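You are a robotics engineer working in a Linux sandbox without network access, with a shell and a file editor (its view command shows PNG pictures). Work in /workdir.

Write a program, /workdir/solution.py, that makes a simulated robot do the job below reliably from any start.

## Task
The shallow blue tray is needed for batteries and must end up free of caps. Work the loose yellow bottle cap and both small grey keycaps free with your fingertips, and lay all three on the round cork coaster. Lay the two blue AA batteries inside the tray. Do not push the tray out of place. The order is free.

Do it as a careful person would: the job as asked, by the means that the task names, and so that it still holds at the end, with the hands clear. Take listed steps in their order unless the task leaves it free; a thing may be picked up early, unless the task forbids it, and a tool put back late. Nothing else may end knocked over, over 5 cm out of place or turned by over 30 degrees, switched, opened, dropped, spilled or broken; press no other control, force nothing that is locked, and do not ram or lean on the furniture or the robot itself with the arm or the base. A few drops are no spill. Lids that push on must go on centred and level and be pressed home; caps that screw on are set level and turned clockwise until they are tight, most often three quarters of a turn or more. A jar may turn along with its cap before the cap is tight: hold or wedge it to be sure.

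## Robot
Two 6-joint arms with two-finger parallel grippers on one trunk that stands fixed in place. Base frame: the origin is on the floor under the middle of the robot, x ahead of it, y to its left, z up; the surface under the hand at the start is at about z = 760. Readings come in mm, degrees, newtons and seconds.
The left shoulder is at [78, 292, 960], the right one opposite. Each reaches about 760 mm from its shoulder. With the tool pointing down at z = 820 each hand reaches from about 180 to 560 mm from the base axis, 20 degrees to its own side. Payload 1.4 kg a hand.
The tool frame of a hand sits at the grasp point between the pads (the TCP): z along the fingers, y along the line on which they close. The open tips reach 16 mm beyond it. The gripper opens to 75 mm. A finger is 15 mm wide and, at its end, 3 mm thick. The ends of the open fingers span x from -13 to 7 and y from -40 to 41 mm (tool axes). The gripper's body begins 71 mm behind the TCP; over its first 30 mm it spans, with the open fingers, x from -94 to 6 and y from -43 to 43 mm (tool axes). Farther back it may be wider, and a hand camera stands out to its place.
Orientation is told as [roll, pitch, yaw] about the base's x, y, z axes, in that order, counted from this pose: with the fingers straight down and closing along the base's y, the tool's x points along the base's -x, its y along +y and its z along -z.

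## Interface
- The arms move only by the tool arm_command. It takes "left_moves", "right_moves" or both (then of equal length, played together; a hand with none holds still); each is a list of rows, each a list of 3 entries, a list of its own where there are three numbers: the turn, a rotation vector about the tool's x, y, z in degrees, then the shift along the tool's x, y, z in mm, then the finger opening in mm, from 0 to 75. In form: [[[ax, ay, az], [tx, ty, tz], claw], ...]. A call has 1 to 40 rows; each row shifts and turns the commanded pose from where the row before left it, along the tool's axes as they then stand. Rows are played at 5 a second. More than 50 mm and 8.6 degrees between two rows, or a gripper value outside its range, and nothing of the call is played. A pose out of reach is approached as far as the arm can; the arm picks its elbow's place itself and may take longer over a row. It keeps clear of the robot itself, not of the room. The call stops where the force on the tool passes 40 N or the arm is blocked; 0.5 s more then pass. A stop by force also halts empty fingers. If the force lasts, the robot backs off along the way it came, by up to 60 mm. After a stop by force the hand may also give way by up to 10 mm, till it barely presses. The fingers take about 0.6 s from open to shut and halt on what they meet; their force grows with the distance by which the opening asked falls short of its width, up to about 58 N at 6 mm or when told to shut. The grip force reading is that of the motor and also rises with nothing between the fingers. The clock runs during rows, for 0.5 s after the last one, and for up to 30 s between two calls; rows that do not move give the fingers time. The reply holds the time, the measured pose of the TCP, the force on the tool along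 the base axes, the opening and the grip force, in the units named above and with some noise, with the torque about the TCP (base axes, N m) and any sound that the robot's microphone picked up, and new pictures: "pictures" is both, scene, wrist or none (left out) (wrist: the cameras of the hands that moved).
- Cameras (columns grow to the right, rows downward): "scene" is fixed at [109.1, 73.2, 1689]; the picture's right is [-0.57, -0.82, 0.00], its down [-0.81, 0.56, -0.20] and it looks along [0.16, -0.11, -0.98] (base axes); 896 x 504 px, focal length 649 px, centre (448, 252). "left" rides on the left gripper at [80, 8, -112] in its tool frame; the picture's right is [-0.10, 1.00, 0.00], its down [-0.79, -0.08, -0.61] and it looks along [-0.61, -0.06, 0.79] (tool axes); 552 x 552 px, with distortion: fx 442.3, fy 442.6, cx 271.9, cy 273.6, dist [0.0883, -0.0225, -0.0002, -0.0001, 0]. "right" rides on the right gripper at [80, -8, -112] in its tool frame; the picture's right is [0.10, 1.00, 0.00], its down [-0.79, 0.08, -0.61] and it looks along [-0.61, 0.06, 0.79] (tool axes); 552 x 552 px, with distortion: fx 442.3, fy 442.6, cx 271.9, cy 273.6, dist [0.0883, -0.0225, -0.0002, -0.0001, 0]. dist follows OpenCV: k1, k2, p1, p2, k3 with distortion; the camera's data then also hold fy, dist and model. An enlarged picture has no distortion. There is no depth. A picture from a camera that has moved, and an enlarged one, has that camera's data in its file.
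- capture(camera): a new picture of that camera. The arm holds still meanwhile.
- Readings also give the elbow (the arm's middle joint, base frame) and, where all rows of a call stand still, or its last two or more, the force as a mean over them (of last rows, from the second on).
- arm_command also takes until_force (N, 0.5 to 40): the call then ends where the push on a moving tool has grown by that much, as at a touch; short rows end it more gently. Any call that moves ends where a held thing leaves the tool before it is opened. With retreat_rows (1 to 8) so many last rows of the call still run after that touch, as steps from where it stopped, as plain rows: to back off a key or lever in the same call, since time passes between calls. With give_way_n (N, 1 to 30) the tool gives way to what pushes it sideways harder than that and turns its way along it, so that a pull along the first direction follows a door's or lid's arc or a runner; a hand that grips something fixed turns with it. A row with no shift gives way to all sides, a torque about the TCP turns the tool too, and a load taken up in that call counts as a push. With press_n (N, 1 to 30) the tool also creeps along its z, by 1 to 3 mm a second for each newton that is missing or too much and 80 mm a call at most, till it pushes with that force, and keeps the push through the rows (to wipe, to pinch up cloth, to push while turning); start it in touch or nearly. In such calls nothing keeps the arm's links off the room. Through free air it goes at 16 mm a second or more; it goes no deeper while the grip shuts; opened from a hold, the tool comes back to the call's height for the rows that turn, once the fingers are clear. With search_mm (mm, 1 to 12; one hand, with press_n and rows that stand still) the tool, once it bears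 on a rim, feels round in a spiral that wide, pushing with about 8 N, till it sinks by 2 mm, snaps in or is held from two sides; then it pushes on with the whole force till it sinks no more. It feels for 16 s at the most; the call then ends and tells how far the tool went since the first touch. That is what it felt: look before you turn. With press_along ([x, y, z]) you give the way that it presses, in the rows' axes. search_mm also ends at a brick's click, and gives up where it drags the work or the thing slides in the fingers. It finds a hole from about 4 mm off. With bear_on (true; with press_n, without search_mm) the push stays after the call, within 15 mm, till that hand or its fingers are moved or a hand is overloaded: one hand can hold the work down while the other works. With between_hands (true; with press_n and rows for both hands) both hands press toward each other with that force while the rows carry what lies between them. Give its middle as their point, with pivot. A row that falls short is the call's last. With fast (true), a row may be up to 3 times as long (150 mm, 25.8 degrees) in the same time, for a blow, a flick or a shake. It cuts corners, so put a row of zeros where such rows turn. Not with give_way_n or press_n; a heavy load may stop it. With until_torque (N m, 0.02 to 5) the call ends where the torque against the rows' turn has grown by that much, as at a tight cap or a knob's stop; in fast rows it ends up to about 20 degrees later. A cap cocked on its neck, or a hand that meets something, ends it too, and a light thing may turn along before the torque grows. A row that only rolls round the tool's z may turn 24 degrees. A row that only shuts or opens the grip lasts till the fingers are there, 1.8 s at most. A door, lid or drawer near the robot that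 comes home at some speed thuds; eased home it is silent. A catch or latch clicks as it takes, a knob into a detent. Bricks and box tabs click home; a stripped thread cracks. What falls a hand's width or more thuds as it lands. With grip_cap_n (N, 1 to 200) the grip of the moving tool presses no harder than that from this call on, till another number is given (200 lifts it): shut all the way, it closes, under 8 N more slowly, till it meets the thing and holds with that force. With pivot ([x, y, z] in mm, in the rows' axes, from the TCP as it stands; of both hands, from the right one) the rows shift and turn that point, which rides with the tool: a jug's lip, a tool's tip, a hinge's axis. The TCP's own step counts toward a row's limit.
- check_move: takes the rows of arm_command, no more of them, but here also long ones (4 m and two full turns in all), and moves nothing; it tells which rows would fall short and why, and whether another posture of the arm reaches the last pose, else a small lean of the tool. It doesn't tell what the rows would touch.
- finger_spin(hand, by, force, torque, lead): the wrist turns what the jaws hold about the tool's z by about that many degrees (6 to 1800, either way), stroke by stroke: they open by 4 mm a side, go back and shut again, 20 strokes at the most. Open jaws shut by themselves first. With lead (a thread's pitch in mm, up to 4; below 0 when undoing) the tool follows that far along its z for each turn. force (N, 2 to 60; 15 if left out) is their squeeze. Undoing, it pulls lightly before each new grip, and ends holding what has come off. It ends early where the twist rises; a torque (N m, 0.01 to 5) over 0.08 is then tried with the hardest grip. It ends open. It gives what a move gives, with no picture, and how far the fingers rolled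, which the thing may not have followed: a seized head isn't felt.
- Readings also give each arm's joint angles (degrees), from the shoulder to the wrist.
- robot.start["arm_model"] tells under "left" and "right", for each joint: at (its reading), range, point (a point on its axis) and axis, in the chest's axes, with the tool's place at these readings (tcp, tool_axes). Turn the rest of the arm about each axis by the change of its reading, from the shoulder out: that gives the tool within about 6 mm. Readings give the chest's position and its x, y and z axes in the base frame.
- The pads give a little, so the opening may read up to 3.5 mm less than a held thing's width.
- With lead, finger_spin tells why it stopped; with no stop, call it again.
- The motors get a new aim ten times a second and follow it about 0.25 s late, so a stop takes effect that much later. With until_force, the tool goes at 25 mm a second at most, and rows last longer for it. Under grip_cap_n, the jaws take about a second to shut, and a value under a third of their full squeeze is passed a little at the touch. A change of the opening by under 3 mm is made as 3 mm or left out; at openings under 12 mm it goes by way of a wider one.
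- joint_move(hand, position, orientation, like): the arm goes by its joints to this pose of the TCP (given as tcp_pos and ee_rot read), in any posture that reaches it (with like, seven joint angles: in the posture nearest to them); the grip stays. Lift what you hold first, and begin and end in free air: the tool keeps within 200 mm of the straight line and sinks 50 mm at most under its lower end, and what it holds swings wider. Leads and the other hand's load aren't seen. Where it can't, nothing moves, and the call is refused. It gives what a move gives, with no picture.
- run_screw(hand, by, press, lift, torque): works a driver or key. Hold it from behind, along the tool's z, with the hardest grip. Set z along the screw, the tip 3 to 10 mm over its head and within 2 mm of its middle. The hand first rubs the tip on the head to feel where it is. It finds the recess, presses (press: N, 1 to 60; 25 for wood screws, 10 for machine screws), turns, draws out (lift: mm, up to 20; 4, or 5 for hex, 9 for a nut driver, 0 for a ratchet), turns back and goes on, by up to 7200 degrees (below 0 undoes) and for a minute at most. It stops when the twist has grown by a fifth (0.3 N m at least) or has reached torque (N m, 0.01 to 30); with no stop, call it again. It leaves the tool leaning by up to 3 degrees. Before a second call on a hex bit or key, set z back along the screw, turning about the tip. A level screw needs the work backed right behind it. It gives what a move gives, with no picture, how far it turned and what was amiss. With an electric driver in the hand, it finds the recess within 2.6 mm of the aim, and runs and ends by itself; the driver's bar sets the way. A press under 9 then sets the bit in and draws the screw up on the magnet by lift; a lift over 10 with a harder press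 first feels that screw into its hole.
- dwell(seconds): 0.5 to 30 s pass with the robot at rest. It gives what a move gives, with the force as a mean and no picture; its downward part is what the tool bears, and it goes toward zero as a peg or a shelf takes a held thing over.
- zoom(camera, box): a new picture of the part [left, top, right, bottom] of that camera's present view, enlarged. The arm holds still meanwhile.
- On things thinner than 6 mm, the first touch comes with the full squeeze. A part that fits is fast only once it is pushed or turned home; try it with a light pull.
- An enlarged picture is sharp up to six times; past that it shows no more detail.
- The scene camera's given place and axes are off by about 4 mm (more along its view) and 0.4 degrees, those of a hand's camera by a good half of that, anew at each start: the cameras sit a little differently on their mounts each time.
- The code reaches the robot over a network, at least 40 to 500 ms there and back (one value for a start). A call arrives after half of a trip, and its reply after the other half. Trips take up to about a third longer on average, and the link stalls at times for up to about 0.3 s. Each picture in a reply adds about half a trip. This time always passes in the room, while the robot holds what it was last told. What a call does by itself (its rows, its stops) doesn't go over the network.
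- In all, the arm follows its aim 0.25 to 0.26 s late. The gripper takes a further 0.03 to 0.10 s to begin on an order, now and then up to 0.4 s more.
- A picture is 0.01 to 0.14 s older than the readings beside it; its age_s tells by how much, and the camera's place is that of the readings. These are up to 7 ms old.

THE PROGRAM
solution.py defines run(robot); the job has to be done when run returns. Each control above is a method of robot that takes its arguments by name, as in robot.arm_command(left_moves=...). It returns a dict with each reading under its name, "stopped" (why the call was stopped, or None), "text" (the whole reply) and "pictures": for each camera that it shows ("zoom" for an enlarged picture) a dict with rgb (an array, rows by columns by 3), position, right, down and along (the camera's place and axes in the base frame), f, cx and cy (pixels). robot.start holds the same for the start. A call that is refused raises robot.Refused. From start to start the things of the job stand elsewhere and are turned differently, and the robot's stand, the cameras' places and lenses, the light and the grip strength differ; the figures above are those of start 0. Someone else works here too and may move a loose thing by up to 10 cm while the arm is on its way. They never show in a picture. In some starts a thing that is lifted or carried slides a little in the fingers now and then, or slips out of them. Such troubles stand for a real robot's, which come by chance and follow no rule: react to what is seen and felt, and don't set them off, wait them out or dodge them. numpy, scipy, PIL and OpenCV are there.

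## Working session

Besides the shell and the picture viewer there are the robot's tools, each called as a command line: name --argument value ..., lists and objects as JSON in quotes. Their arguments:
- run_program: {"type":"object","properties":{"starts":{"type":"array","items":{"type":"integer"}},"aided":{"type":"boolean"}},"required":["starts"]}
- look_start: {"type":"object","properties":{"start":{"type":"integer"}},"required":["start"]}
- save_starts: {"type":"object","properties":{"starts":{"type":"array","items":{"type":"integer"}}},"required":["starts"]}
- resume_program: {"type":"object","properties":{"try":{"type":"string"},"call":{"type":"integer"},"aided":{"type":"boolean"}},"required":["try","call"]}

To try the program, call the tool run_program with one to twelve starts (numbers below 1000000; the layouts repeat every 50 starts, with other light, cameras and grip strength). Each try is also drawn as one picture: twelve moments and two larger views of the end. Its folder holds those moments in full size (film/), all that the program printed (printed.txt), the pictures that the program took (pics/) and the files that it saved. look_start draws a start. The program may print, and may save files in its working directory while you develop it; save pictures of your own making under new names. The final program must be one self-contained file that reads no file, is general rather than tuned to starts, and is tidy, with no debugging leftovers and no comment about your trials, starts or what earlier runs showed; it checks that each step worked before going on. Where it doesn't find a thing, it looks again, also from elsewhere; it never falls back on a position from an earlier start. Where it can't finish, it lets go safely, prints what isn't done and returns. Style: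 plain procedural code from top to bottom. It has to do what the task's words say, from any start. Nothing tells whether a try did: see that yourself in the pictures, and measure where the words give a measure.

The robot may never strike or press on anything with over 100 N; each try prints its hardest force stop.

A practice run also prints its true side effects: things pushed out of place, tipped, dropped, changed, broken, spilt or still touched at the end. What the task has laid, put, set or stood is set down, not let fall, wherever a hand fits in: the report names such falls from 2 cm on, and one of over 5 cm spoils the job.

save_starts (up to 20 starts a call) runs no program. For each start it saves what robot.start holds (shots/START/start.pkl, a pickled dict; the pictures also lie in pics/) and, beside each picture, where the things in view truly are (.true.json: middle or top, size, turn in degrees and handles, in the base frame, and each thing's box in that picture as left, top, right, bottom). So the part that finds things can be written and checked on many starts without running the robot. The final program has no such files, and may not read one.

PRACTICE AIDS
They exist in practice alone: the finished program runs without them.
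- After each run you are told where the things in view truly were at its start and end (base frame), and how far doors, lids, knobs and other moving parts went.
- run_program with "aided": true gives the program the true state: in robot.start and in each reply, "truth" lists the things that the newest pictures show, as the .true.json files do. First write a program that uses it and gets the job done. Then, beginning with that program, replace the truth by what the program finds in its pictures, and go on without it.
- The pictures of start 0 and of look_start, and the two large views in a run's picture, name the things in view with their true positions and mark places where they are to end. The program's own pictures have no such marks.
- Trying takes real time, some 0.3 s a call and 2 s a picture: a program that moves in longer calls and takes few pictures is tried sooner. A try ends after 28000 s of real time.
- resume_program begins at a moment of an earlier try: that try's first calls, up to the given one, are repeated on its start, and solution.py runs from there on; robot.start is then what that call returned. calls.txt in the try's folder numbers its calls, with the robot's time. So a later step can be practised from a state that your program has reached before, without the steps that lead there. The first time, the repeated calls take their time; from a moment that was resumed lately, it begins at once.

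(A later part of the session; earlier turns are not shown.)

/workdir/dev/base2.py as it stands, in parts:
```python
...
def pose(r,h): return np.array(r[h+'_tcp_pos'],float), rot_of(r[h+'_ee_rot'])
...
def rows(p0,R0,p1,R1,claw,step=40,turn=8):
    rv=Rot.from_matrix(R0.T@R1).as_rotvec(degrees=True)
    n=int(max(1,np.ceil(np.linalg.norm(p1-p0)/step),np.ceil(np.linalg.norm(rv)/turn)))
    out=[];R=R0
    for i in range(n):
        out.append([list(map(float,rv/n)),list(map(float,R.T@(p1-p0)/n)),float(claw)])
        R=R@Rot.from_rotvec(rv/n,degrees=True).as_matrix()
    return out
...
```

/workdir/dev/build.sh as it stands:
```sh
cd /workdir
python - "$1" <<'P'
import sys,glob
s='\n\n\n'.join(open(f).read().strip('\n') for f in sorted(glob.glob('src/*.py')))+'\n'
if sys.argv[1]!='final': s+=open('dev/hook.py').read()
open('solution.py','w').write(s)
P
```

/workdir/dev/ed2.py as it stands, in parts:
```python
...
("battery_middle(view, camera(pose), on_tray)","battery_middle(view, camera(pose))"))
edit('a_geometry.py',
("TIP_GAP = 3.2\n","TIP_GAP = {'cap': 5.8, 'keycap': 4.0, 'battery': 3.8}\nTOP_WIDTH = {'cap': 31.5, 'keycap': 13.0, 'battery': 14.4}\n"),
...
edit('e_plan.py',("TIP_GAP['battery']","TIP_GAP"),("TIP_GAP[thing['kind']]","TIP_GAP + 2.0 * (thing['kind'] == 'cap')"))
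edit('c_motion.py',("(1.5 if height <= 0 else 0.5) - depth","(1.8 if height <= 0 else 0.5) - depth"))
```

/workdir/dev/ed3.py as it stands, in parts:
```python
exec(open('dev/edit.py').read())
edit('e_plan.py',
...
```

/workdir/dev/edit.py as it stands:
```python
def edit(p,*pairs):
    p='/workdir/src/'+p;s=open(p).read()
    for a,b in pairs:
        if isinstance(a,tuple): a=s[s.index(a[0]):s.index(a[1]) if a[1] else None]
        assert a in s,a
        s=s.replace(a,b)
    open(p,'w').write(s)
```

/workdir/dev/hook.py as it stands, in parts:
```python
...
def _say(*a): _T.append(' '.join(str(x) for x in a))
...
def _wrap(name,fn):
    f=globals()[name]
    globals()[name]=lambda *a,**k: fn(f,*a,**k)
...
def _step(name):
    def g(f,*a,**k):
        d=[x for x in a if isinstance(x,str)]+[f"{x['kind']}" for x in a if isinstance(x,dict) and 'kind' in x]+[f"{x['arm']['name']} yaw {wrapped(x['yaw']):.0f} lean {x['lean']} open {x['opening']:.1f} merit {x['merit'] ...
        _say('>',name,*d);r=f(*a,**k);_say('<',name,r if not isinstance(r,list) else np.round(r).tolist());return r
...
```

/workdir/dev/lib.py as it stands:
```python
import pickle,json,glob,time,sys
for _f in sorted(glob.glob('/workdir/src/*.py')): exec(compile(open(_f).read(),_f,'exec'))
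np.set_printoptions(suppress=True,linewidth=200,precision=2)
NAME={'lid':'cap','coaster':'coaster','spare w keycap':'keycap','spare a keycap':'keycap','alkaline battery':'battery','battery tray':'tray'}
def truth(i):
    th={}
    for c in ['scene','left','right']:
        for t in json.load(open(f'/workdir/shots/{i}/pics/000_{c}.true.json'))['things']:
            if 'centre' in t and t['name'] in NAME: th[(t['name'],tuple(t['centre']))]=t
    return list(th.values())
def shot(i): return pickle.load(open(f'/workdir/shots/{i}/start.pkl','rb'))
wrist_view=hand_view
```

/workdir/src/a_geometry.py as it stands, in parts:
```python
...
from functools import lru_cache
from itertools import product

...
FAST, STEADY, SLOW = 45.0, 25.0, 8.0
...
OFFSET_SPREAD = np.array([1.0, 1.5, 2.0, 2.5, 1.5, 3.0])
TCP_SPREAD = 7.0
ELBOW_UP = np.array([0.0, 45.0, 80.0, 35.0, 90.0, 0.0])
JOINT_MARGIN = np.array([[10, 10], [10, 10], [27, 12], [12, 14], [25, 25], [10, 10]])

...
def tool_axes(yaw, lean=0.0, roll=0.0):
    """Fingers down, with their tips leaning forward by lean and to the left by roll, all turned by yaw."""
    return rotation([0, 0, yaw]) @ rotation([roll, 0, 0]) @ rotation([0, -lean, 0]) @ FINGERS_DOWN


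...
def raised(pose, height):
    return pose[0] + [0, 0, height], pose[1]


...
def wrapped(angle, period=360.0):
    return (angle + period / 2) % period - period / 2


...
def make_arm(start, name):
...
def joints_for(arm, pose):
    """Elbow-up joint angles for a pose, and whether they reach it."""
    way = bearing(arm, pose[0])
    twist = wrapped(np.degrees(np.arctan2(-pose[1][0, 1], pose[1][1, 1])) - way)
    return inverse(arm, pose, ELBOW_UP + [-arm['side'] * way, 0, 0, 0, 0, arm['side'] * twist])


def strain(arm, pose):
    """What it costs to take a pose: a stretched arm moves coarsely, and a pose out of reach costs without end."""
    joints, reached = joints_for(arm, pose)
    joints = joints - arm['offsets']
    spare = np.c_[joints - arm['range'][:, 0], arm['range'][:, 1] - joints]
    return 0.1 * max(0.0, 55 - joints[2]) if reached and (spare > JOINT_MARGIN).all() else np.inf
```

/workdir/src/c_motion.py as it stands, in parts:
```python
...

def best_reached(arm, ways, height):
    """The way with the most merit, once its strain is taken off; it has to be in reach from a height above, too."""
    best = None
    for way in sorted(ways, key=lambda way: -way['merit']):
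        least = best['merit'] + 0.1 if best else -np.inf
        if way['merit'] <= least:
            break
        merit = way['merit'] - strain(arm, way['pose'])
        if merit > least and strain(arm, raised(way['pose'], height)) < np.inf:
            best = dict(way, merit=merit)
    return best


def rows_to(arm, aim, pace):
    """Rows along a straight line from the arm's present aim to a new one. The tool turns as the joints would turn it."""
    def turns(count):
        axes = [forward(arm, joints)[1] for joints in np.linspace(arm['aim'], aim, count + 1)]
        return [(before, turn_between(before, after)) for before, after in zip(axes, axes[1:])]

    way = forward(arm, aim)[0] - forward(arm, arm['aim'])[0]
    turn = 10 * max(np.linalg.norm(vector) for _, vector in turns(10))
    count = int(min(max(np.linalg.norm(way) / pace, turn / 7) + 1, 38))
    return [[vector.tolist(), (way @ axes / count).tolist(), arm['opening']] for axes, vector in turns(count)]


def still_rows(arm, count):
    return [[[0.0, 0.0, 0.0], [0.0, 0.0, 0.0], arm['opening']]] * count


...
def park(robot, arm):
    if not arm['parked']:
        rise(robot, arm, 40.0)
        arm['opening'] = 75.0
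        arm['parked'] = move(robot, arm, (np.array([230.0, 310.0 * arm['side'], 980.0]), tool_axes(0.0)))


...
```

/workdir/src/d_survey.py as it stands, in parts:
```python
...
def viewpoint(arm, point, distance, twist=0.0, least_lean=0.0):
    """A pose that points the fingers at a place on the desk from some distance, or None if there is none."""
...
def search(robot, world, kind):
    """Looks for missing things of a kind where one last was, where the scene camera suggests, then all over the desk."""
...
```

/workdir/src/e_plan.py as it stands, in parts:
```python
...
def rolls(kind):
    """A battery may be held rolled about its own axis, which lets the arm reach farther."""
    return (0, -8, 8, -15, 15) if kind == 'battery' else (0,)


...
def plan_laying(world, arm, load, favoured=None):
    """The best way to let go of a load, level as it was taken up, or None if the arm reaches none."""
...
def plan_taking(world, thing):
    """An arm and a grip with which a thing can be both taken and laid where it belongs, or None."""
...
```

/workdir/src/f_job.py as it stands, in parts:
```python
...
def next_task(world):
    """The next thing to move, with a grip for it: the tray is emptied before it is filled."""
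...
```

View /workdir/dev/v.png

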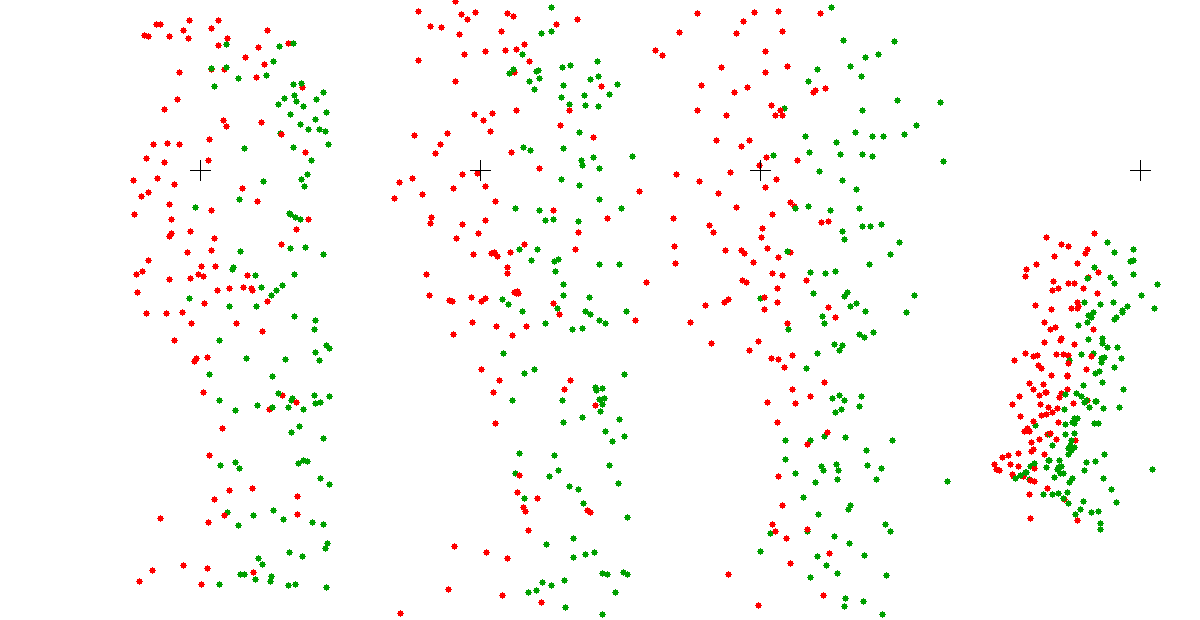

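```bash
cd /workdir && export OMP_NUM_THREADS=1 && cat > dev/u10.py <<'E'
exec(open('dev/lib.py').read())
from scipy.optimize import minimize
arm,L=pickle.load(open('runs/017_start22/x.pkl','rb'))
bad=np.array(['body' in l[4] for l in L]);P=np.array([l[0] for l in L]);A=np.array([tool_axes(*l[1]) for l in L])
rng=np.random.default_rng(0)
def score(v,n):
    S=v[2:].reshape(n,4);W=P[:,None]+np.einsum('kij,nj->kni',A,S[:,:3]);d=np.stack([W[...,0]-v[0],W[...,2]-v[1]],-1)
    d=np.linalg.norm(np.maximum(d,0),axis=-1)+np.minimum(d.max(-1),0)-S[:,3];return -8*np.log(np.exp(-d/8).sum(1))
def loss(v,n,T): return np.logaddexp(0,np.where(bad,1,-1)*score(v,n)/T).sum()+1e-4*((v[5::4]-20)**2).sum()
for n in(2,3,4):
    best=None
    for t in range(10):
        v=np.r_[130,rng.uniform(850,1000),np.c_[rng.uniform(-90,90,n),rng.uniform(-90,90,n),rng.uniform(-200,-20,n),np.full(n,20)].ravel()]
        for T in(15,5): v=minimize(loss,v,args=(n,T),method='BFGS',options={'maxiter':120}).x
        if best is None or loss(v,n,5)<loss(best,n,5): best=v
    s=score(best,n);print(n,((s<0)!=bad).sum(),best[:2].round(),best[2:].reshape(n,4).round().tolist(),np.sort(s[bad])[-5:].round(),np.sort(s[~bad])[:5].round())
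E
python dev/u10.py
```

```text
2 40 [245. 984.] [[-48.0, -3.0, -69.0, -13.0], [52.0, -10.0, -171.0, -60.0]] [13. 13. 14. 23. 26.] [-24. -17. -12.  -9.  -8.]
3 32 [182. 901.] [[-26.0, -6.0, -38.0, 38.0], [65.0, -11.0, -152.0, 1.0], [-69.0, 13.0, -118.0, 37.0]] [ 8. 12. 22. 38. 46.] [-14. -13. -11.  -9.  -4.]
4 34 [141. 870.] [[85.0, -12.0, -151.0, 27.0], [37.0, -7.0, 12.0, 11.0], [-53.0, -4.0, -92.0, 98.0], [100.0, 15.0, -29.0, -29.0]] [ 8.  9. 18. 34. 41.] [-29. -19. -13.  -8.  -5.]/workdir/dev/u10.py:8: RuntimeWarning: overflow encountered in exp
  d=np.linalg.norm(np.maximum(d,0),axis=-1)+np.minimum(d.max(-1),0)-S[:,3];return -8*np.log(np.exp(-d/8).sum(1))
scipy/optimize/_numdiff.py:686: RuntimeWarning: invalid value encountered in subtract
  df = [f_eval - f0 for f_eval in f_evals]
/workdir/dev/u10.py:8: RuntimeWarning: overflow encountered in exp
  d=np.linalg.norm(np.maximum(d,0),axis=-1)+np.minimum(d.max(-1),0)-S[:,3];return -8*np.log(np.exp(-d/8).sum(1))
```

```bash
cd /workdir && export OMP_NUM_THREADS=1 && python - <<'E'
import pickle,re,collections
arm,L=pickle.load(open('runs/017_start22/x.pkl','rb'))
B=[l for l in L if 'body' in l[4]];mid=[l for l in B if not re.search(rf'\b{l[3]} \(row',l[4])]
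print(len(B),len(mid),[(l[3],l[4]) for l in mid[:2]]);print(max(l[0][0] for l in B));print([l[4] for l in B if 'turned by' in l[4]][0])
E
cat > dev/ed4.py <<'E'
exec(open('dev/edit.py').read())
edit('c_motion.py',
(("def best_reached(","def rows_to("),''),
("def still_rows(",'''def clears_body(robot, arm, pose):
    """Whether a pose leaves a margin to the robot's own body. Near that, the robot is asked."""
    if pose[0][0] > NEAR_BODY:
        return True
    aim = joints_for(arm, (pose[0] - [8, 0, 8], pose[1]))[0] - arm['offsets']
    return 'last pose' not in robot.check_move(**{arm['name'] + '_moves': rows_to(arm, aim, FAST)})['text']


def best_reached(robot, arm, ways, height):
    """The way with the most merit, once its strain is taken off; it has to be in reach from a height above, too."""
    rated, best = [], None
    for way in sorted(ways, key=lambda way: -way['merit']) + [{'merit': -np.inf}]:
        while rated and rated[0]['merit'] + 0.1 >= way['merit']:
            best = rated.pop(0)
            if strain(arm, raised(best['pose'], height)) < np.inf and clears_body(robot, arm, best['pose']):
                return best
        cost = strain(arm, way['pose']) if 'pose' in way else np.inf
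        if cost < np.inf:
            rated = sorted(rated + [dict(way, merit=way['merit'] - cost)], key=lambda way: -way['merit'])
    return None


def still_rows('''))
E
grep -n "best_reached\|viewpoint(\|plan_laying(\|plan_taking(\|next_task(" src/*.py
```

```text
173 3 [(27, "right hand would fall short: row 18, 19, 20, 21, 22, 23, 24, 25 (row 18: the arm would meet the robot's body; short by 11.0 mm and 6.0 degrees; no clear posture reaches the last pose from here)"), (25, "right hand would fall short: row 16, 17, 18, 19, 20, 21, 22, 23 (row 16: the arm would meet the robot's body; short by 7.0 mm and 4.0 degrees; no clear posture reaches the last pose from here)")]
308.66647490327443
right hand would fall short: row 7 (row 7: the arm would meet the robot's body; short by 47.0 mm and 5.0 degrees; no clear posture reaches the last pose from here; it does with the tool turned by [-4.0, 14.0, -1.0] degrees about the base axes)
src/c_motion.py:3:def best_reached(arm, ways, height):
src/d_survey.py:139:def viewpoint(arm, point, distance, twist=0.0, least_lean=0.0):
src/d_survey.py:146:    best = best_reached(arm, ways, 0.0)
src/d_survey.py:151:    pose = viewpoint(arm, point, distance, twist, least_lean)
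src/e_plan.py:76:def plan_laying(world, arm, load, favoured=None):
src/e_plan.py:96:    return best_reached(arm, ways, CARRY)
src/e_plan.py:99:def plan_taking(world, thing):
src/e_plan.py:106:            grip = best_reached(arm, worthwhile, APPROACH)
src/e_plan.py:107:            laying = grip and plan_laying(world, arm, make_load(thing, grip['pose'], lean))
src/f_job.py:69:        laying = holds(arm) and search(robot, world, kind) and plan_laying(world, arm, arm['load'], over)
src/f_job.py:112:def next_task(world):
src/f_job.py:117:        grip = plan_taking(world, thing)
src/f_job.py:136:        thing, grip = next_task(world)
```

```bash
cd /workdir && export OMP_NUM_THREADS=1 && cat > dev/ed4.py <<'E'
exec(open('dev/edit.py').read())
edit('c_motion.py',
(("def best_reached(","def rows_to("),''),
("def still_rows(",'''def clears_body(robot, arm, pose):
    """Whether a pose leaves a margin to the robot's own body. Near that, the robot is asked."""
    if pose[0][0] > NEAR_BODY:
        return True
    aim = joints_for(arm, (pose[0] - [6, 0, 8], pose[1]))[0] - arm['offsets']
    return 'last pose' not in robot.check_move(**{arm['name'] + '_moves': rows_to(arm, aim, FAST)})['text']


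def best_reached(robot, arm, ways, height):
    """The way with the most merit, once its strain is taken off; it has to be in reach from a height above, too."""
    queue = sorted((-way['merit'], k, False) for k, way in enumerate(ways))
    while queue and queue[0][0] < np.inf:
        cost, k, rated = heappop(queue)
        pose = ways[k]['pose']
        if not rated:
            heappush(queue, (cost + strain(arm, pose) - 0.1, k, True))
        elif strain(arm, raised(pose, height)) < np.inf and clears_body(robot, arm, pose):
            return dict(ways[k], merit=-cost - 0.1)
    return None


def still_rows('''))
edit('a_geometry.py',("from itertools","from heapq import heappop, heappush\nfrom itertools"),("TCP_SPREAD = 7.0\n","TCP_SPREAD = 7.0\nNEAR_BODY = 335.0\n"))
edit('d_survey.py',("def viewpoint(arm,","def viewpoint(robot, arm,"),("best_reached(arm,","best_reached(robot, arm,"),("= viewpoint(arm,","= viewpoint(robot, arm,"))
edit('e_plan.py',("best_reached(arm,","best_reached(robot, arm,"),("plan_laying(world,","plan_laying(robot, world,"),("plan_taking(world,","plan_taking(robot, world,"))
edit('f_job.py',("plan_laying(world,","plan_laying(robot, world,"),("plan_taking(world,","plan_taking(robot, world,"),("next_task(world)","next_task(robot, world)"))
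E
python dev/ed4.py; cat > dev/x4.py <<'E'


def run(robot):
    import pickle,time
    arms=[make_arm(robot.start,n) for n in('left','right')]
    for a in arms: park(robot,a)
    rng=np.random.default_rng(0);L=[];N=[0]
    class R:
        def check_move(self,**k): N[0]+=1;return robot.check_move(**k)
    for _ in range(40):
        tray={'kind':'tray','pose':np.array([rng.choice([400,450,500]),rng.choice([-50,0,50]),0.]),'rests_on':'desk'}
        b={'kind':'battery','pose':np.array([rng.uniform(205,270),rng.uniform(-300,0),rng.uniform(-90,90)]),'rests_on':'desk'}
        w={'arms':arms,'things':[tray,b],'failed_grips':[]};N[0]=0;t=time.process_time()
        g=plan_taking(R(),w,b);L.append(f"{tray['pose'][:2].astype(int)}{b['pose'].astype(int)} n{N[0]} t{time.process_time()-t:.0f} "+(f"{g['arm']['name'][0]} y{wrapped(g['yaw']):.0f} l{g['lean']} m{g['merit']:.1f}" if g else 'NONE'))
    open('x.txt','w').write('\n'.join(L))
E
bash dev/build.sh final; cat dev/x4.py >> solution.py
```

```text
(no output)
```

run_program --starts '[22]' --aided true

```text
start 22: the program ran to its end; ended at 158 s after 1239 calls; force stops 0; side effects: none; picture: runs/018_start22/film.png
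truly, at the start (base frame, mm): lid middle [450.0, 25.0, 770.0], turned 180.0 degrees; coaster middle [363.0, 294.0, 763.0], turned 129.0 degrees; spare w keycap middle [465.0, 78.0, 768.0], turned 180.0 degrees; spare a keycap middle [435.0, 78.0, 768.0], turned 180.0 degrees; alkaline battery middle [478.0, -152.0, 767.0], turned -38.0 degrees; battery tray top [450.0, 50.0, 763.0], turned 180.0 degrees; alkaline battery middle [267.0, -67.0, 767.0], turned -142.0 degrees; battery tray middle [450.0, 50.0, 767.0], turned 180.0 degrees; teal memory stick middle [564.0, -60.0, 764.0], turned -108.0 degrees; remote dim key middle [582.0, -188.0, 771.0], slid to -0.0 (shut 0.0, open 2.0); light strip remote middle [590.0, -155.0, 765.0], turned 180.0 degrees; remote colour key middle [595.0, -157.0, 771.0], slid to -0.0 (shut 0.0, open 2.0); orange memory stick middle [572.0, -23.0, 764.0], turned -76.0 degrees; remote power key middle [607.0, -127.0, 771.0], slid to -0.0 (shut 0.0, open 2.0); mobile phone middle [615.0, 87.0, 764.0], turned -156.0 degrees
truly, at the end (base frame, mm): lid middle [450.0, 25.0, 770.0], turned 180.0 degrees; coaster middle [363.0, 294.0, 763.0], turned 129.0 degrees; spare w keycap middle [465.0, 78.0, 768.0], turned 180.0 degrees; spare a keycap middle [435.0, 78.0, 768.0], turned 180.0 degrees; alkaline battery middle [478.0, -152.0, 767.0], turned -38.0 degrees; battery tray top [450.0, 50.0, 763.0], turned 180.0 degrees; alkaline battery middle [267.0, -67.0, 767.0], turned -142.0 degrees; battery tray middle [450.0, 50.0, 767.0], turned 180.0 degrees; remote dim key middle [582.0, -188.0, 771.0], slid to -0.0 (shut 0.0, open 2.0); light strip remote middle [590.0, -155.0, 765.0], turned 180.0 degrees; remote colour key middle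 [595.0, -157.0, 771.0], slid to -0.0 (shut 0.0, open 2.0)
truly, parts that move: remote dim key slides from 0 (shut) to 2 (open) mm: -0 at the start, -0 to -0 on the way, -0 at the end; remote colour key slides from 0 (shut) to 2 (open) mm: -0 at the start, -0 to -0 on the way, -0 at the end; remote power key slides from 0 (shut) to 2 (open) mm: -0 at the start, -0 to -0 on the way, -0 at the end
```

```bash
cd /workdir && bash dev/build.sh dev; sed 's/  */ /g' runs/018_start22/x.txt | paste - -; cat > dev/u11.py <<'E'
exec(open('dev/lib.py').read())
B=np.array([[*t['centre'][:2],wrapped(t['yaw'],180)] for i in range(40) for t in truth(i) if t['name']=='alkaline battery']);print(len(B),B[np.argsort(B[:,0])[:8]].astype(int).tolist())
E
python dev/u11.py
```

```text
[500 0][ 222 -287 -87] n28 t2 r y93 l19 m4.2	[400 50][ 264 -118 41] n4 t1 r y41 l5 m5.8
[450 0][265 -55 -89] n4 t1 r y90 l5 m5.8	[450 50][207 -81 -58] n117 t2 r y122 l40 m2.5
[400 50][ 240 -210 -13] n4 t0 r y-14 l5 m5.8	[450 -50][213 -98 26] n4 t0 r y26 l5 m5.8
[400 0][229 0 86] n19 t2 r y87 l5 m4.6	[450 50][247 -93 -19] n9 t1 r y-20 l5 m5.8
[500 -50][ 251 -142 -34] n11 t1 r y-34 l5 m5.8	[450 0][262 -19 -25] n7 t1 r y-26 l5 m5.8
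[500 0][ 225 -121 -29] n23 t1 r y-29 l5 m5.8	[500 0][ 262 -231 22] n6 t1 r y22 l12 m5.6
[400 -50][259 -63 -46] n6 t1 r y-47 l5 m5.8	[500 50][ 208 -199 -62] n137 t2 r y117 l40 m2.5
[500 0][ 256 -230 -80] n6 t2 r y-81 l19 m5.4	[450 0][ 217 -272 14] n40 t2 NONE
[500 -50][ 248 -240 79] n5 t2 r y80 l12 m5.6	[400 0][ 211 -111 76] n216 t3 NONE
[450 0][ 267 -150 -13] n4 t0 r y-13 l5 m5.8	[500 0][269 -15 -7] n20 t1 r y-7 l5 m5.8
[500 50][ 237 -141 51] n17 t3 r y51 l12 m5.6	[400 0][252 -86 77] n4 t1 r y78 l5 m5.8
[400 -50][252 -21 84] n4 t2 r y84 l5 m5.8	[500 -50][261 -5 82] n5 t2 r y82 l12 m5.6
[450 -50][268 -33 58] n4 t1 r y58 l5 m5.8	[400 0][220 -59 76] n45 t2 r y76 l5 m3.6
[500 -50][ 240 -167 77] n5 t2 r y78 l12 m5.6	[500 -50][ 252 -115 -84] n5 t2 r y95 l12 m5.6
[500 50][206 -72 2] n31 t2 r y2 l5 m5.8	[500 50][209 -47 -77] n240 t3 NONE
[450 0][232 -10 11] n4 t0 r y11 l5 m5.8	[500 -50][220 -33 -49] n24 t1 r y-49 l12 m4.4
[400 -50][ 223 -124 9] n4 t0 r y10 l5 m5.8	[500 50][ 241 -213 -15] n20 t2 r y-16 l5 m5.8
[450 50][245 -12 -23] n14 t1 r y156 l26 m5.2	[400 0][243 -45 -63] n39 t2 r y116 l33 m5.0
[500 0][ 264 -287 58] n6 t2 r y58 l19 m5.4	[500 0][ 258 -297 -24] n6 t1 r y-24 l12 m5.6
[400 -50][ 247 -217 36] n3 t1 r y36 l5 m5.8	[450 50][213 -40 -79] n87 t2 r y101 l26 m3.0
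80 [[221, -71, -82], [230, -234, -50], [242, -232, -12], [267, -67, 38], [271, -338, 3], [279, -128, 38], [286, -127, -43], [287, -100, -56]]
```

```bash
cd /workdir && cat > dev/ed5.py <<'E'
exec(open('dev/edit.py').read())
edit('e_plan.py',("(0, -8, 8, -15, 15) if","(0, -8, 8, -15, 15, -22, 22) if"),
('''"""A battery may be held rolled about its own axis, which lets the arm reach farther."""''','''"""A battery may be held rolled about its own axis, which lets the arm reach farther out and nearer in."""'''))
E
python dev/ed5.py; sed -i "s/lean {x\['lean'\]} open/lean {x['lean']}{'r%.0f'%np.degrees(np.arcsin(x['pose'][1][2,1])) if abs(x['pose'][1][2,1])>.05 else ''} open/" dev/hook.py
cat > dev/fault.py <<'E'

def _fault(f,robot,arm,rows,**k):
    rng=_S.setdefault('rng',np.random.default_rng(int(abs(np.sum(robot.start['left_tcp_pos']))*10)))
    load=arm['load']
    if load and arm['opening']==0 and arm['width']>5 and len(rows)>=4 and np.linalg.norm(rows[0][1])>3 and _S.get('drops',0)<5 and rng.random()<(.45 if np.linalg.norm(rows[0][1])>9 else .08):
        _S['drops']=_S.get('drops',0)+1;n=int(rng.integers(2,len(rows)));w=arm['width']+14
        part=[list(r) for r in rows[:n]];part[-2][2]=part[-1][2]=w;z=[0.,0.,0.]
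        _say('   !! DROP',load['kind'],n,len(rows));f(robot,arm,part+[[z,z,w]]*3+[[z,z,0.]]*6);arm['aim']=arm['joints'];return False
    return f(robot,arm,rows,**k)
_wrap('play',_fault)
E
bash dev/build.sh dev; cat dev/fault.py >> solution.py
```

```text
(no output)
```

run_program --starts '[29,30,31,32]' --aided true

```text
start 29: the program ran to its end; ended at 579 s after 292 calls; force stops 0; side effects: none; picture: runs/019_start29/film.png
truly, at the start (base frame, mm): lid middle [500.0, -75.0, 770.0], turned 180.0 degrees; coaster middle [456.0, 154.0, 763.0], turned -37.0 degrees; spare w keycap middle [515.0, -22.0, 768.0], turned 180.0 degrees; spare a keycap middle [485.0, -22.0, 768.0], turned 180.0 degrees; alkaline battery middle [561.0, -295.0, 767.0], turned -51.0 degrees; battery tray top [500.0, -50.0, 763.0], turned 180.0 degrees; alkaline battery middle [323.0, -216.0, 767.0], turned 108.0 degrees; battery tray middle [500.0, -50.0, 767.0], turned 180.0 degrees; teal memory stick middle [614.0, -160.0, 764.0], turned -108.0 degrees; remote dim key middle [632.0, -288.0, 771.0], slid to -0.0 (shut 0.0, open 2.0); light strip remote middle [640.0, -255.0, 765.0], turned 180.0 degrees; remote colour key middle [645.0, -257.0, 771.0], slid to -0.0 (shut 0.0, open 2.0); orange memory stick middle [622.0, -123.0, 764.0], turned -76.0 degrees; mobile phone middle [665.0, -13.0, 764.0], turned -156.0 degrees; remote power key middle [657.0, -227.0, 771.0], slid to -0.0 (shut 0.0, open 2.0)
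truly, at the end (base frame, mm): lid middle [467.0, 136.0, 772.0], turned -83.0 degrees; coaster middle [456.0, 154.0, 763.0], turned -37.0 degrees; spare w keycap middle [468.0, 174.0, 770.0], turned 116.0 degrees; spare a keycap middle [435.0, 155.0, 770.0], turned 159.0 degrees; alkaline battery middle [502.0, -32.0, 771.0], turned 0.0 degrees; battery tray top [501.0, -50.0, 763.0], turned 180.0 degrees; alkaline battery middle [497.0, -76.0, 771.0], turned -180.0 degrees; battery tray middle [501.0, -50.0, 767.0], turned 180.0 degrees
truly, parts that move: remote dim key slides from 0 (shut) to 2 (open) mm: -0 at the start, -0 to -0 on the way, -0 at the end; remote colour key slides from 0 (shut) to 2 (open) mm: -0 at the start, -0 to -0 on the way, -0 at the end; remote power key slides from 0 (shut) to 2 (open) mm: -0 at the start, -0 to -0 on the way, -0 at the end; spray bottle trigger turns from 0 (shut) to 20 (open) degrees: -0 at the start, -0 to -0 on the way, -0 at the end
Done.

start 30: the program ran to its end; ended at 327 s after 189 calls; force stops 0; side effects: none; picture: runs/019_start30/film.png
truly, at the start (base frame, mm): lid middle [450.0, 25.0, 770.0], turned 180.0 degrees; coaster middle [382.0, 201.0, 763.0], turned -158.0 degrees; spare w keycap middle [465.0, 78.0, 768.0], turned 180.0 degrees; spare a keycap middle [435.0, 78.0, 768.0], turned 180.0 degrees; alkaline battery middle [488.0, -144.0, 767.0], turned -170.0 degrees; battery tray top [450.0, 50.0, 763.0], turned 180.0 degrees; alkaline battery middle [348.0, -112.0, 767.0], turned -104.0 degrees; battery tray middle [450.0, 50.0, 767.0], turned 180.0 degrees; mobile phone middle [615.0, 87.0, 764.0], turned -156.0 degrees; orange memory stick middle [572.0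, -23.0, 764.0], turned -76.0 degrees; teal memory stick middle [564.0, -60.0, 764.0], turned -108.0 degrees; remote dim key middle [582.0, -188.0, 771.0], slid to -0.0 (shut 0.0, open 2.0); light strip remote middle [590.0, -155.0, 765.0], turned 180.0 degrees; remote colour key middle [595.0, -157.0, 771.0], slid to -0.0 (shut 0.0, open 2.0); remote power key middle [607.0, -127.0, 771.0], slid to -0.0 (shut 0.0, open 2.0); sponge middle [750.0, 55.0, 776.0]
truly, at the end (base frame, mm): lid middle [389.0, 182.0, 772.0], turned 113.0 degrees; coaster middle [382.0, 201.0, 763.0], turned -158.0 degrees; spare w keycap middle [359.0, 199.0, 770.0], turned 159.0 degrees; spare a keycap middle [393.0, 222.0, 770.0], turned -136.0 degrees; alkaline battery middle [453.0, 25.0, 771.0], turned -180.0 degrees; battery tray top [451.0, 52.0, 763.0], turned 179.0 degrees; alkaline battery middle [452.0, 73.0, 771.0], turned 179.0 degrees; battery tray middle [451.0, 52.0, 767.0], turned 179.0 degrees; remote dim key middle [582.0, -188.0, 771.0], slid to -0.0 (shut 0.0, open 2.0); light strip remote middle [590.0, -155.0, 765.0], turned 180.0 degrees; remote colour key middle [595.0, -157.0, 771.0], slid to -0.0 (shut 0.0, open 2.0)
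truly, parts that move: remote dim key slides from 0 (shut) to 2 (open) mm: -0 at the start, -0 to -0 on the way, -0 at the end; remote colour key slides from 0 (shut) to 2 (open) mm: -0 at the start, -0 to -0 on the way, -0 at the end; remote power key slides from 0 (shut) to 2 (open) mm: -0 at the start, -0 to -0 on the way, -0 at the end
Done.

start 31: the program ran to its end; ended at 335 s after 185 calls; force stops 0; side effects: none; picture: runs/019_start31/film.png
truly, at the start (base frame, mm): lid middle [500.0, -25.0, 770.0], turned 180.0 degrees; coaster middle [471.0, 218.0, 763.0], turned -97.0 degrees; spare w keycap middle [515.0, 28.0, 768.0], turned 180.0 degrees; spare a keycap middle [485.0, 28.0, 768.0], turned 180.0 degrees; alkaline battery middle [524.0, -100.0, 767.0], turned 42.0 degrees; battery tray top [500.0, 0.0, 763.0], turned 180.0 degrees; alkaline battery middle [410.0, -153.0, 767.0], turned 130.0 degrees; battery tray middle [500.0, 0.0, 767.0], turned 180.0 degrees; teal memory stick middle [614.0, -110.0, 764.0], turned -108.0 degrees; orange memory stick middle [622.0, -73.0, 764.0], turned -76.0 degrees; mobile phone middle [665.0, 37.0, 764.0], turned -156.0 degrees; remote dim key middle [632.0, -238.0, 771.0], slid to -0.0 (shut 0.0, open 2.0); light strip remote middle [640.0, -205.0, 765.0], turned 180.0 degrees; remote colour key middle [645.0, -207.0, 771.0], slid to -0.0 (shut 0.0, open 2.0); remote power key middle [657.0, -177.0, 771.0], slid to -0.0 (shut 0.0, open 2.0)
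truly, at the end (base frame, mm): lid middle [478.0, 201.0, 772.0], turned -121.0 degrees; coaster middle [471.0, 218.0, 763.0], turned -97.0 degrees; spare w keycap middle [481.0, 238.0, 770.0], turned 50.0 degrees; spare a keycap middle [448.0, 217.0, 770.0], turned 154.0 degrees; alkaline battery middle [498.0, 44.0, 771.0], turned 1.0 degrees; battery tray top [500.0, 0.0, 763.0], turned -180.0 degrees; alkaline battery middle [497.0, -22.0, 771.0], turned -180.0 degrees
truly, parts that move: remote dim key slides from 0 (shut) to 2 (open) mm: -0 at the start, -0 to -0 on the way, -0 at the end; remote colour key slides from 0 (shut) to 2 (open) mm: -0 at the start, -0 to -0 on the way, -0 at the end; remote power key slides from 0 (shut) to 2 (open) mm: -0 at the start, -0 to -0 on the way, -0 at the end
Done.

start 32: the program ran to its end; ended at 638 s after 314 calls; force stops 0; side effects: none; picture: runs/019_start32/film.png
truly, at the start (base frame, mm): lid middle [500.0, -25.0, 770.0], turned 180.0 degrees; coaster middle [507.0, 143.0, 763.0], turned 165.0 degrees; spare w keycap middle [515.0, 28.0, 768.0], turned 180.0 degrees; spare a keycap middle [485.0, 28.0, 768.0], turned 180.0 degrees; alkaline battery middle [415.0, -73.0, 767.0], turned -167.0 degrees; battery tray top [500.0, 0.0, 763.0], turned 180.0 degrees; alkaline battery middle [383.0, -252.0, 767.0], turned -136.0 degrees; battery tray middle [500.0, 0.0, 767.0], turned 180.0 degrees; remote dim key middle [632.0, -238.0, 771.0], slid to -0.0 (shut 0.0, open 2.0); teal memory stick middle [614.0, -110.0, 764.0], turned -108.0 degrees; mobile phone middle [665.0, 37.0, 764.0], turned -156.0 degrees; light strip remote middle [640.0, -205.0, 765.0], turned 180.0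 degrees; remote colour key middle [645.0, -207.0, 771.0], slid to -0.0 (shut 0.0, open 2.0); orange memory stick middle [622.0, -73.0, 764.0], turned -76.0 degrees; remote power key middle [657.0, -177.0, 771.0], slid to -0.0 (shut 0.0, open 2.0)
truly, at the end (base frame, mm): lid middle [495.0, 127.0, 772.0], turned -100.0 degrees; coaster middle [507.0, 143.0, 763.0], turned 165.0 degrees; spare w keycap middle [522.0, 69.0, 764.0], turned 13.0 degrees; spare a keycap middle [530.0, 143.0, 770.0], turned 159.0 degrees; alkaline battery middle [445.0, -17.0, 775.0], turned -175.0 degrees; battery tray top [502.0, 0.0, 763.0], turned -179.0 degrees; alkaline battery middle [506.0, -23.0, 771.0], turned 179.0 degrees
truly, parts that move: remote dim key slides from 0 (shut) to 2 (open) mm: -0 at the start, -0 to -0 on the way, -0 at the end; remote colour key slides from 0 (shut) to 2 (open) mm: -0 at the start, -0 to -0 on the way, -0 at the end; remote power key slides from 0 (shut) to 2 (open) mm: -0 at the start, -0 to -0 on the way, -0 at the end
Not done: 1 keycap not brought to the coaster; 1 battery not brought to the tray
```

```bash
cd /workdir && python dev/sm.py '019*'
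```

```text
019:29 V67 | capl33 X@16 | capl33 g30.9/11.2 STOP@18(DROP cap 7 10) LAYX@19 | capl19 g30.9/0.9 r30.9/11.0 i | keyl26 g15.1/8.4 r15.1/12.8 i | keyl33 g16.3/5.9 STOP@30(DROP keycap 5 6) X@30 | keyl33 X@33 | keyl26 X@35 | keyl40 X@38 | keyl33 X@39 | keyl33 g15.1/7.9 STOP@41(DROP keycap 5 6) X@41 | keyl26 X@43 i | keyl33 g16.7/5.5 STOP@48(DROP keycap 3 6) X@48 | keyl26 g16.5/6.3 r15.0/10.9 i | batr19 X@54 | batr19 g13.4/-1.1 STOP@56(DROP battery 2 11) LAYX@57 | batr12 g13.8/-1.5 r13.8/6.5 i | batr26 g13.4/-0.0 r13.4/6.9 i i 
    lid: @0[500,-75,770] @19[485,25,766] @24[467,136,772] 
    w k: @0[515,-22,768] @31[512,-15,768] @42[509,-14,768] @43[487,-48,768] @49[487,-44,768] @53[468,174,770]
019:30 V37 | capl5 g31.1/8.3 STOP@10(DROP cap 3 6) X@10 | capl5 g30.8/8.2 r30.8/11.8 i | keyl19 g14.6/8.8 r14.6/12.2 i | keyl5 g15.7/7.1 r15.7/10.7 i | batr12 g13.7/-0.9 r13.7/10.0 i | batr26 g13.6/-0.1 STOP@29(DROP battery 8 13) LAYX@30 Lbat | batr26 g13.4/2.0 r13.4/9.0 i i tray@30[1, 2, -1] 
    lid: @0[450,25,770] @11[447,26,770] @15[389,182,772] 
    bat: @0[488,-144,767] @0[348,-112,767] @27[453,25,771] @30[420,-109,767] @36[452,73,771]
019:31 V39 | capl26 g31.1/5.5 r31.1/10.5 i | keyl12 g15.2/8.3 r15.2/12.0 i | keyl19 g16.6/5.2 STOP@18(DROP keycap 6 11) LAYX@19 | keyl5 g16.8/1.0 r16.8/9.4 i | batr19 g13.6/1.0 STOP@27(DROP battery 7 8) LAYX@28 | batr19 g13.3/3.4 STOP@31(DROP battery 3 9) LAYX@32 | batr19 g13.6/0.6 r13.6/7.6 i i i 
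    w k: @0[515,28,768] @19[500,99,764] @25[481,238,770] 
    bat: @0[524,-100,767] @0[410,-153,767] @28[498,44,771] @32[458,-107,767] @37[497,-22,771]
019:32 V89 | capl26 X@10 i | capl26 g30.9/12.6 STOP@13(DROP cap 4 6) X@13 | capl26 g30.7/11.7 r30.7/15.2 i | keyl12 g15.3/7.7 r15.3/9.3 i | keyl19 g16.1/6.3 STOP@24(DROP keycap 5 6) X@24 | keyl19 g14.3/9.6 STOP@27(DROP keycap 6 7) LAYX@28 Lkey | batr12 X@31 i i | keyl40 X@34 i | batr12 g13.8/0.2 STOP@37(DROP battery 2 5) LAYX@38 Lbat | keyl26 X@42 | keyl40 X@43 i | batr19 g13.5/-0.8 r13.5/9.9 i i | keyl33 X@51 i | batr26 g13.8/1.2 STOP@54(DROP battery 5 7) LAYX@55 i Lbat | keyl40 X@59 i i | keyl40 X@62 i i | batr19 X@65 | keyl40 X@66 i | keyl33 X@68 i i | batr26 X@71 | keyl33 X@72 | keyl40 X@73 i i | batr33 X@76 i | keyl26 X@78 i | keyl26 X@81 | keyl40 X@82 i | batr33 X@84 i i | keyl33 X@87 | keyl26 X@88 | batr26 X@89 tray@55[2, 0, 1]
```

```bash
cd /workdir && export OMP_NUM_THREADS=1 && python dev/show.py 019_start29:32 019_start29:33 019_start29:35 019_start29:38 019_start32:33 019_start32:34 019_start32:42 019_start32:64 019_start32:76; grep -E "V(3[1-9]) " runs/019_start29/dev.txt | sed 's/coa.*cap\[[^ ]* //' | cut -c1-150
```

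```text
019_start29:32 key[520, -18, -3] q0.76 s0.64 a1.00 v1.00; key[609, -161, 85] q0.46 s0.34 a0.72 v1.00
019_start29:33 key[517, -24, -2] q0.68 s0.63 a0.92 v1.00; key[517, -7, 6] q0.46 s0.51 a0.53 v1.00
019_start29:35 key[521, -15, -3] q0.86 s0.78 a1.00 v1.00
019_start29:38 key[515, -25, -3] q0.67 s0.63 a0.95 v1.00; key[516, -6, 8] q0.45 s0.52 a0.54 v1.00
019_start32:33 coa[512, 151, 0] q0.80 s0.86 a0.88 v0.90; cap[498, 133, 0] q0.86 s0.64 a0.84 v1.00; key[533, 148, -19] q0.86 s0.70 a0.96 v1.00; key[526, 75, 103] q0.77 s0.68 a0.98 v1.00
019_start32:34 key[459, 48, 17] q0.47 s0.64 a0.81 v1.00
019_start32:42 coa[494, 144, 0] q0.79 s0.57 a0.58 v0.64; cap[482, 129, 0] q0.89 s0.68 a0.96 v1.00; key[510, 71, 15] q0.81 s0.72 a0.97 v1.00; key[516, 144, -17] q0.69 s0.56 a0.92 v1.00
019_start32:64 bat[432, -21, -3] q0.97 s0.90 a0.77 v1.00; bat[495, -24, 0] q0.72 s0.57 a0.91 v1.00; key[522, -29, 100] q0.55 s0.47 a0.77 v1.00; key[509, 65, 20] q0.54 s0.50 a0.93 v1.00; key[446, -10, 15] q0.46 s0.32 a0.69 v1.00
019_start32:76 bat[435, -12, 6] q0.81 s0.74 a0.74 v1.00; bat[511, -17, -2] q0.69 s0.63 a0.84 v1.00; key[525, 75, 11] q0.70 s0.63 a0.89 v1.00; key[492, -9, 8] q0.54 s0.63 a0.79 v1.00; key[469, 7, 4] q0.54 s0.60 a0.51 v1.00
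 V31 l G tra[511,-50,-1]* key[442,154,-22] key[523,-17,1]*
 V32 l G tra[508,-51,0]* key[442,154,-22] key[520,-18,-3]*
 V33 l G tra[506,-54,-1]* key[442,154,-22] key[517,-24,-2]*
 V34 l G tra[506,-51,-1]* key[442,154,-22] key[519,-17,-3]*
 V35 l G tra[509,-49,0]* key[442,154,-22] key[521,-15,-3]*
 V36 l G tra[507,-51,0]* key[442,154,-22] key[518,-19,-3]*
 V37 l G tra[504,-54,-1]* key[442,154,-22] key[516,-22,-3]?
 V38 l G tra[504,-54,-1]* key[442,154,-22] key[515,-25,-3]*
 V39 l G tra[506,-51,0]* key[442,154,-22] key[518,-17,-4]*
```

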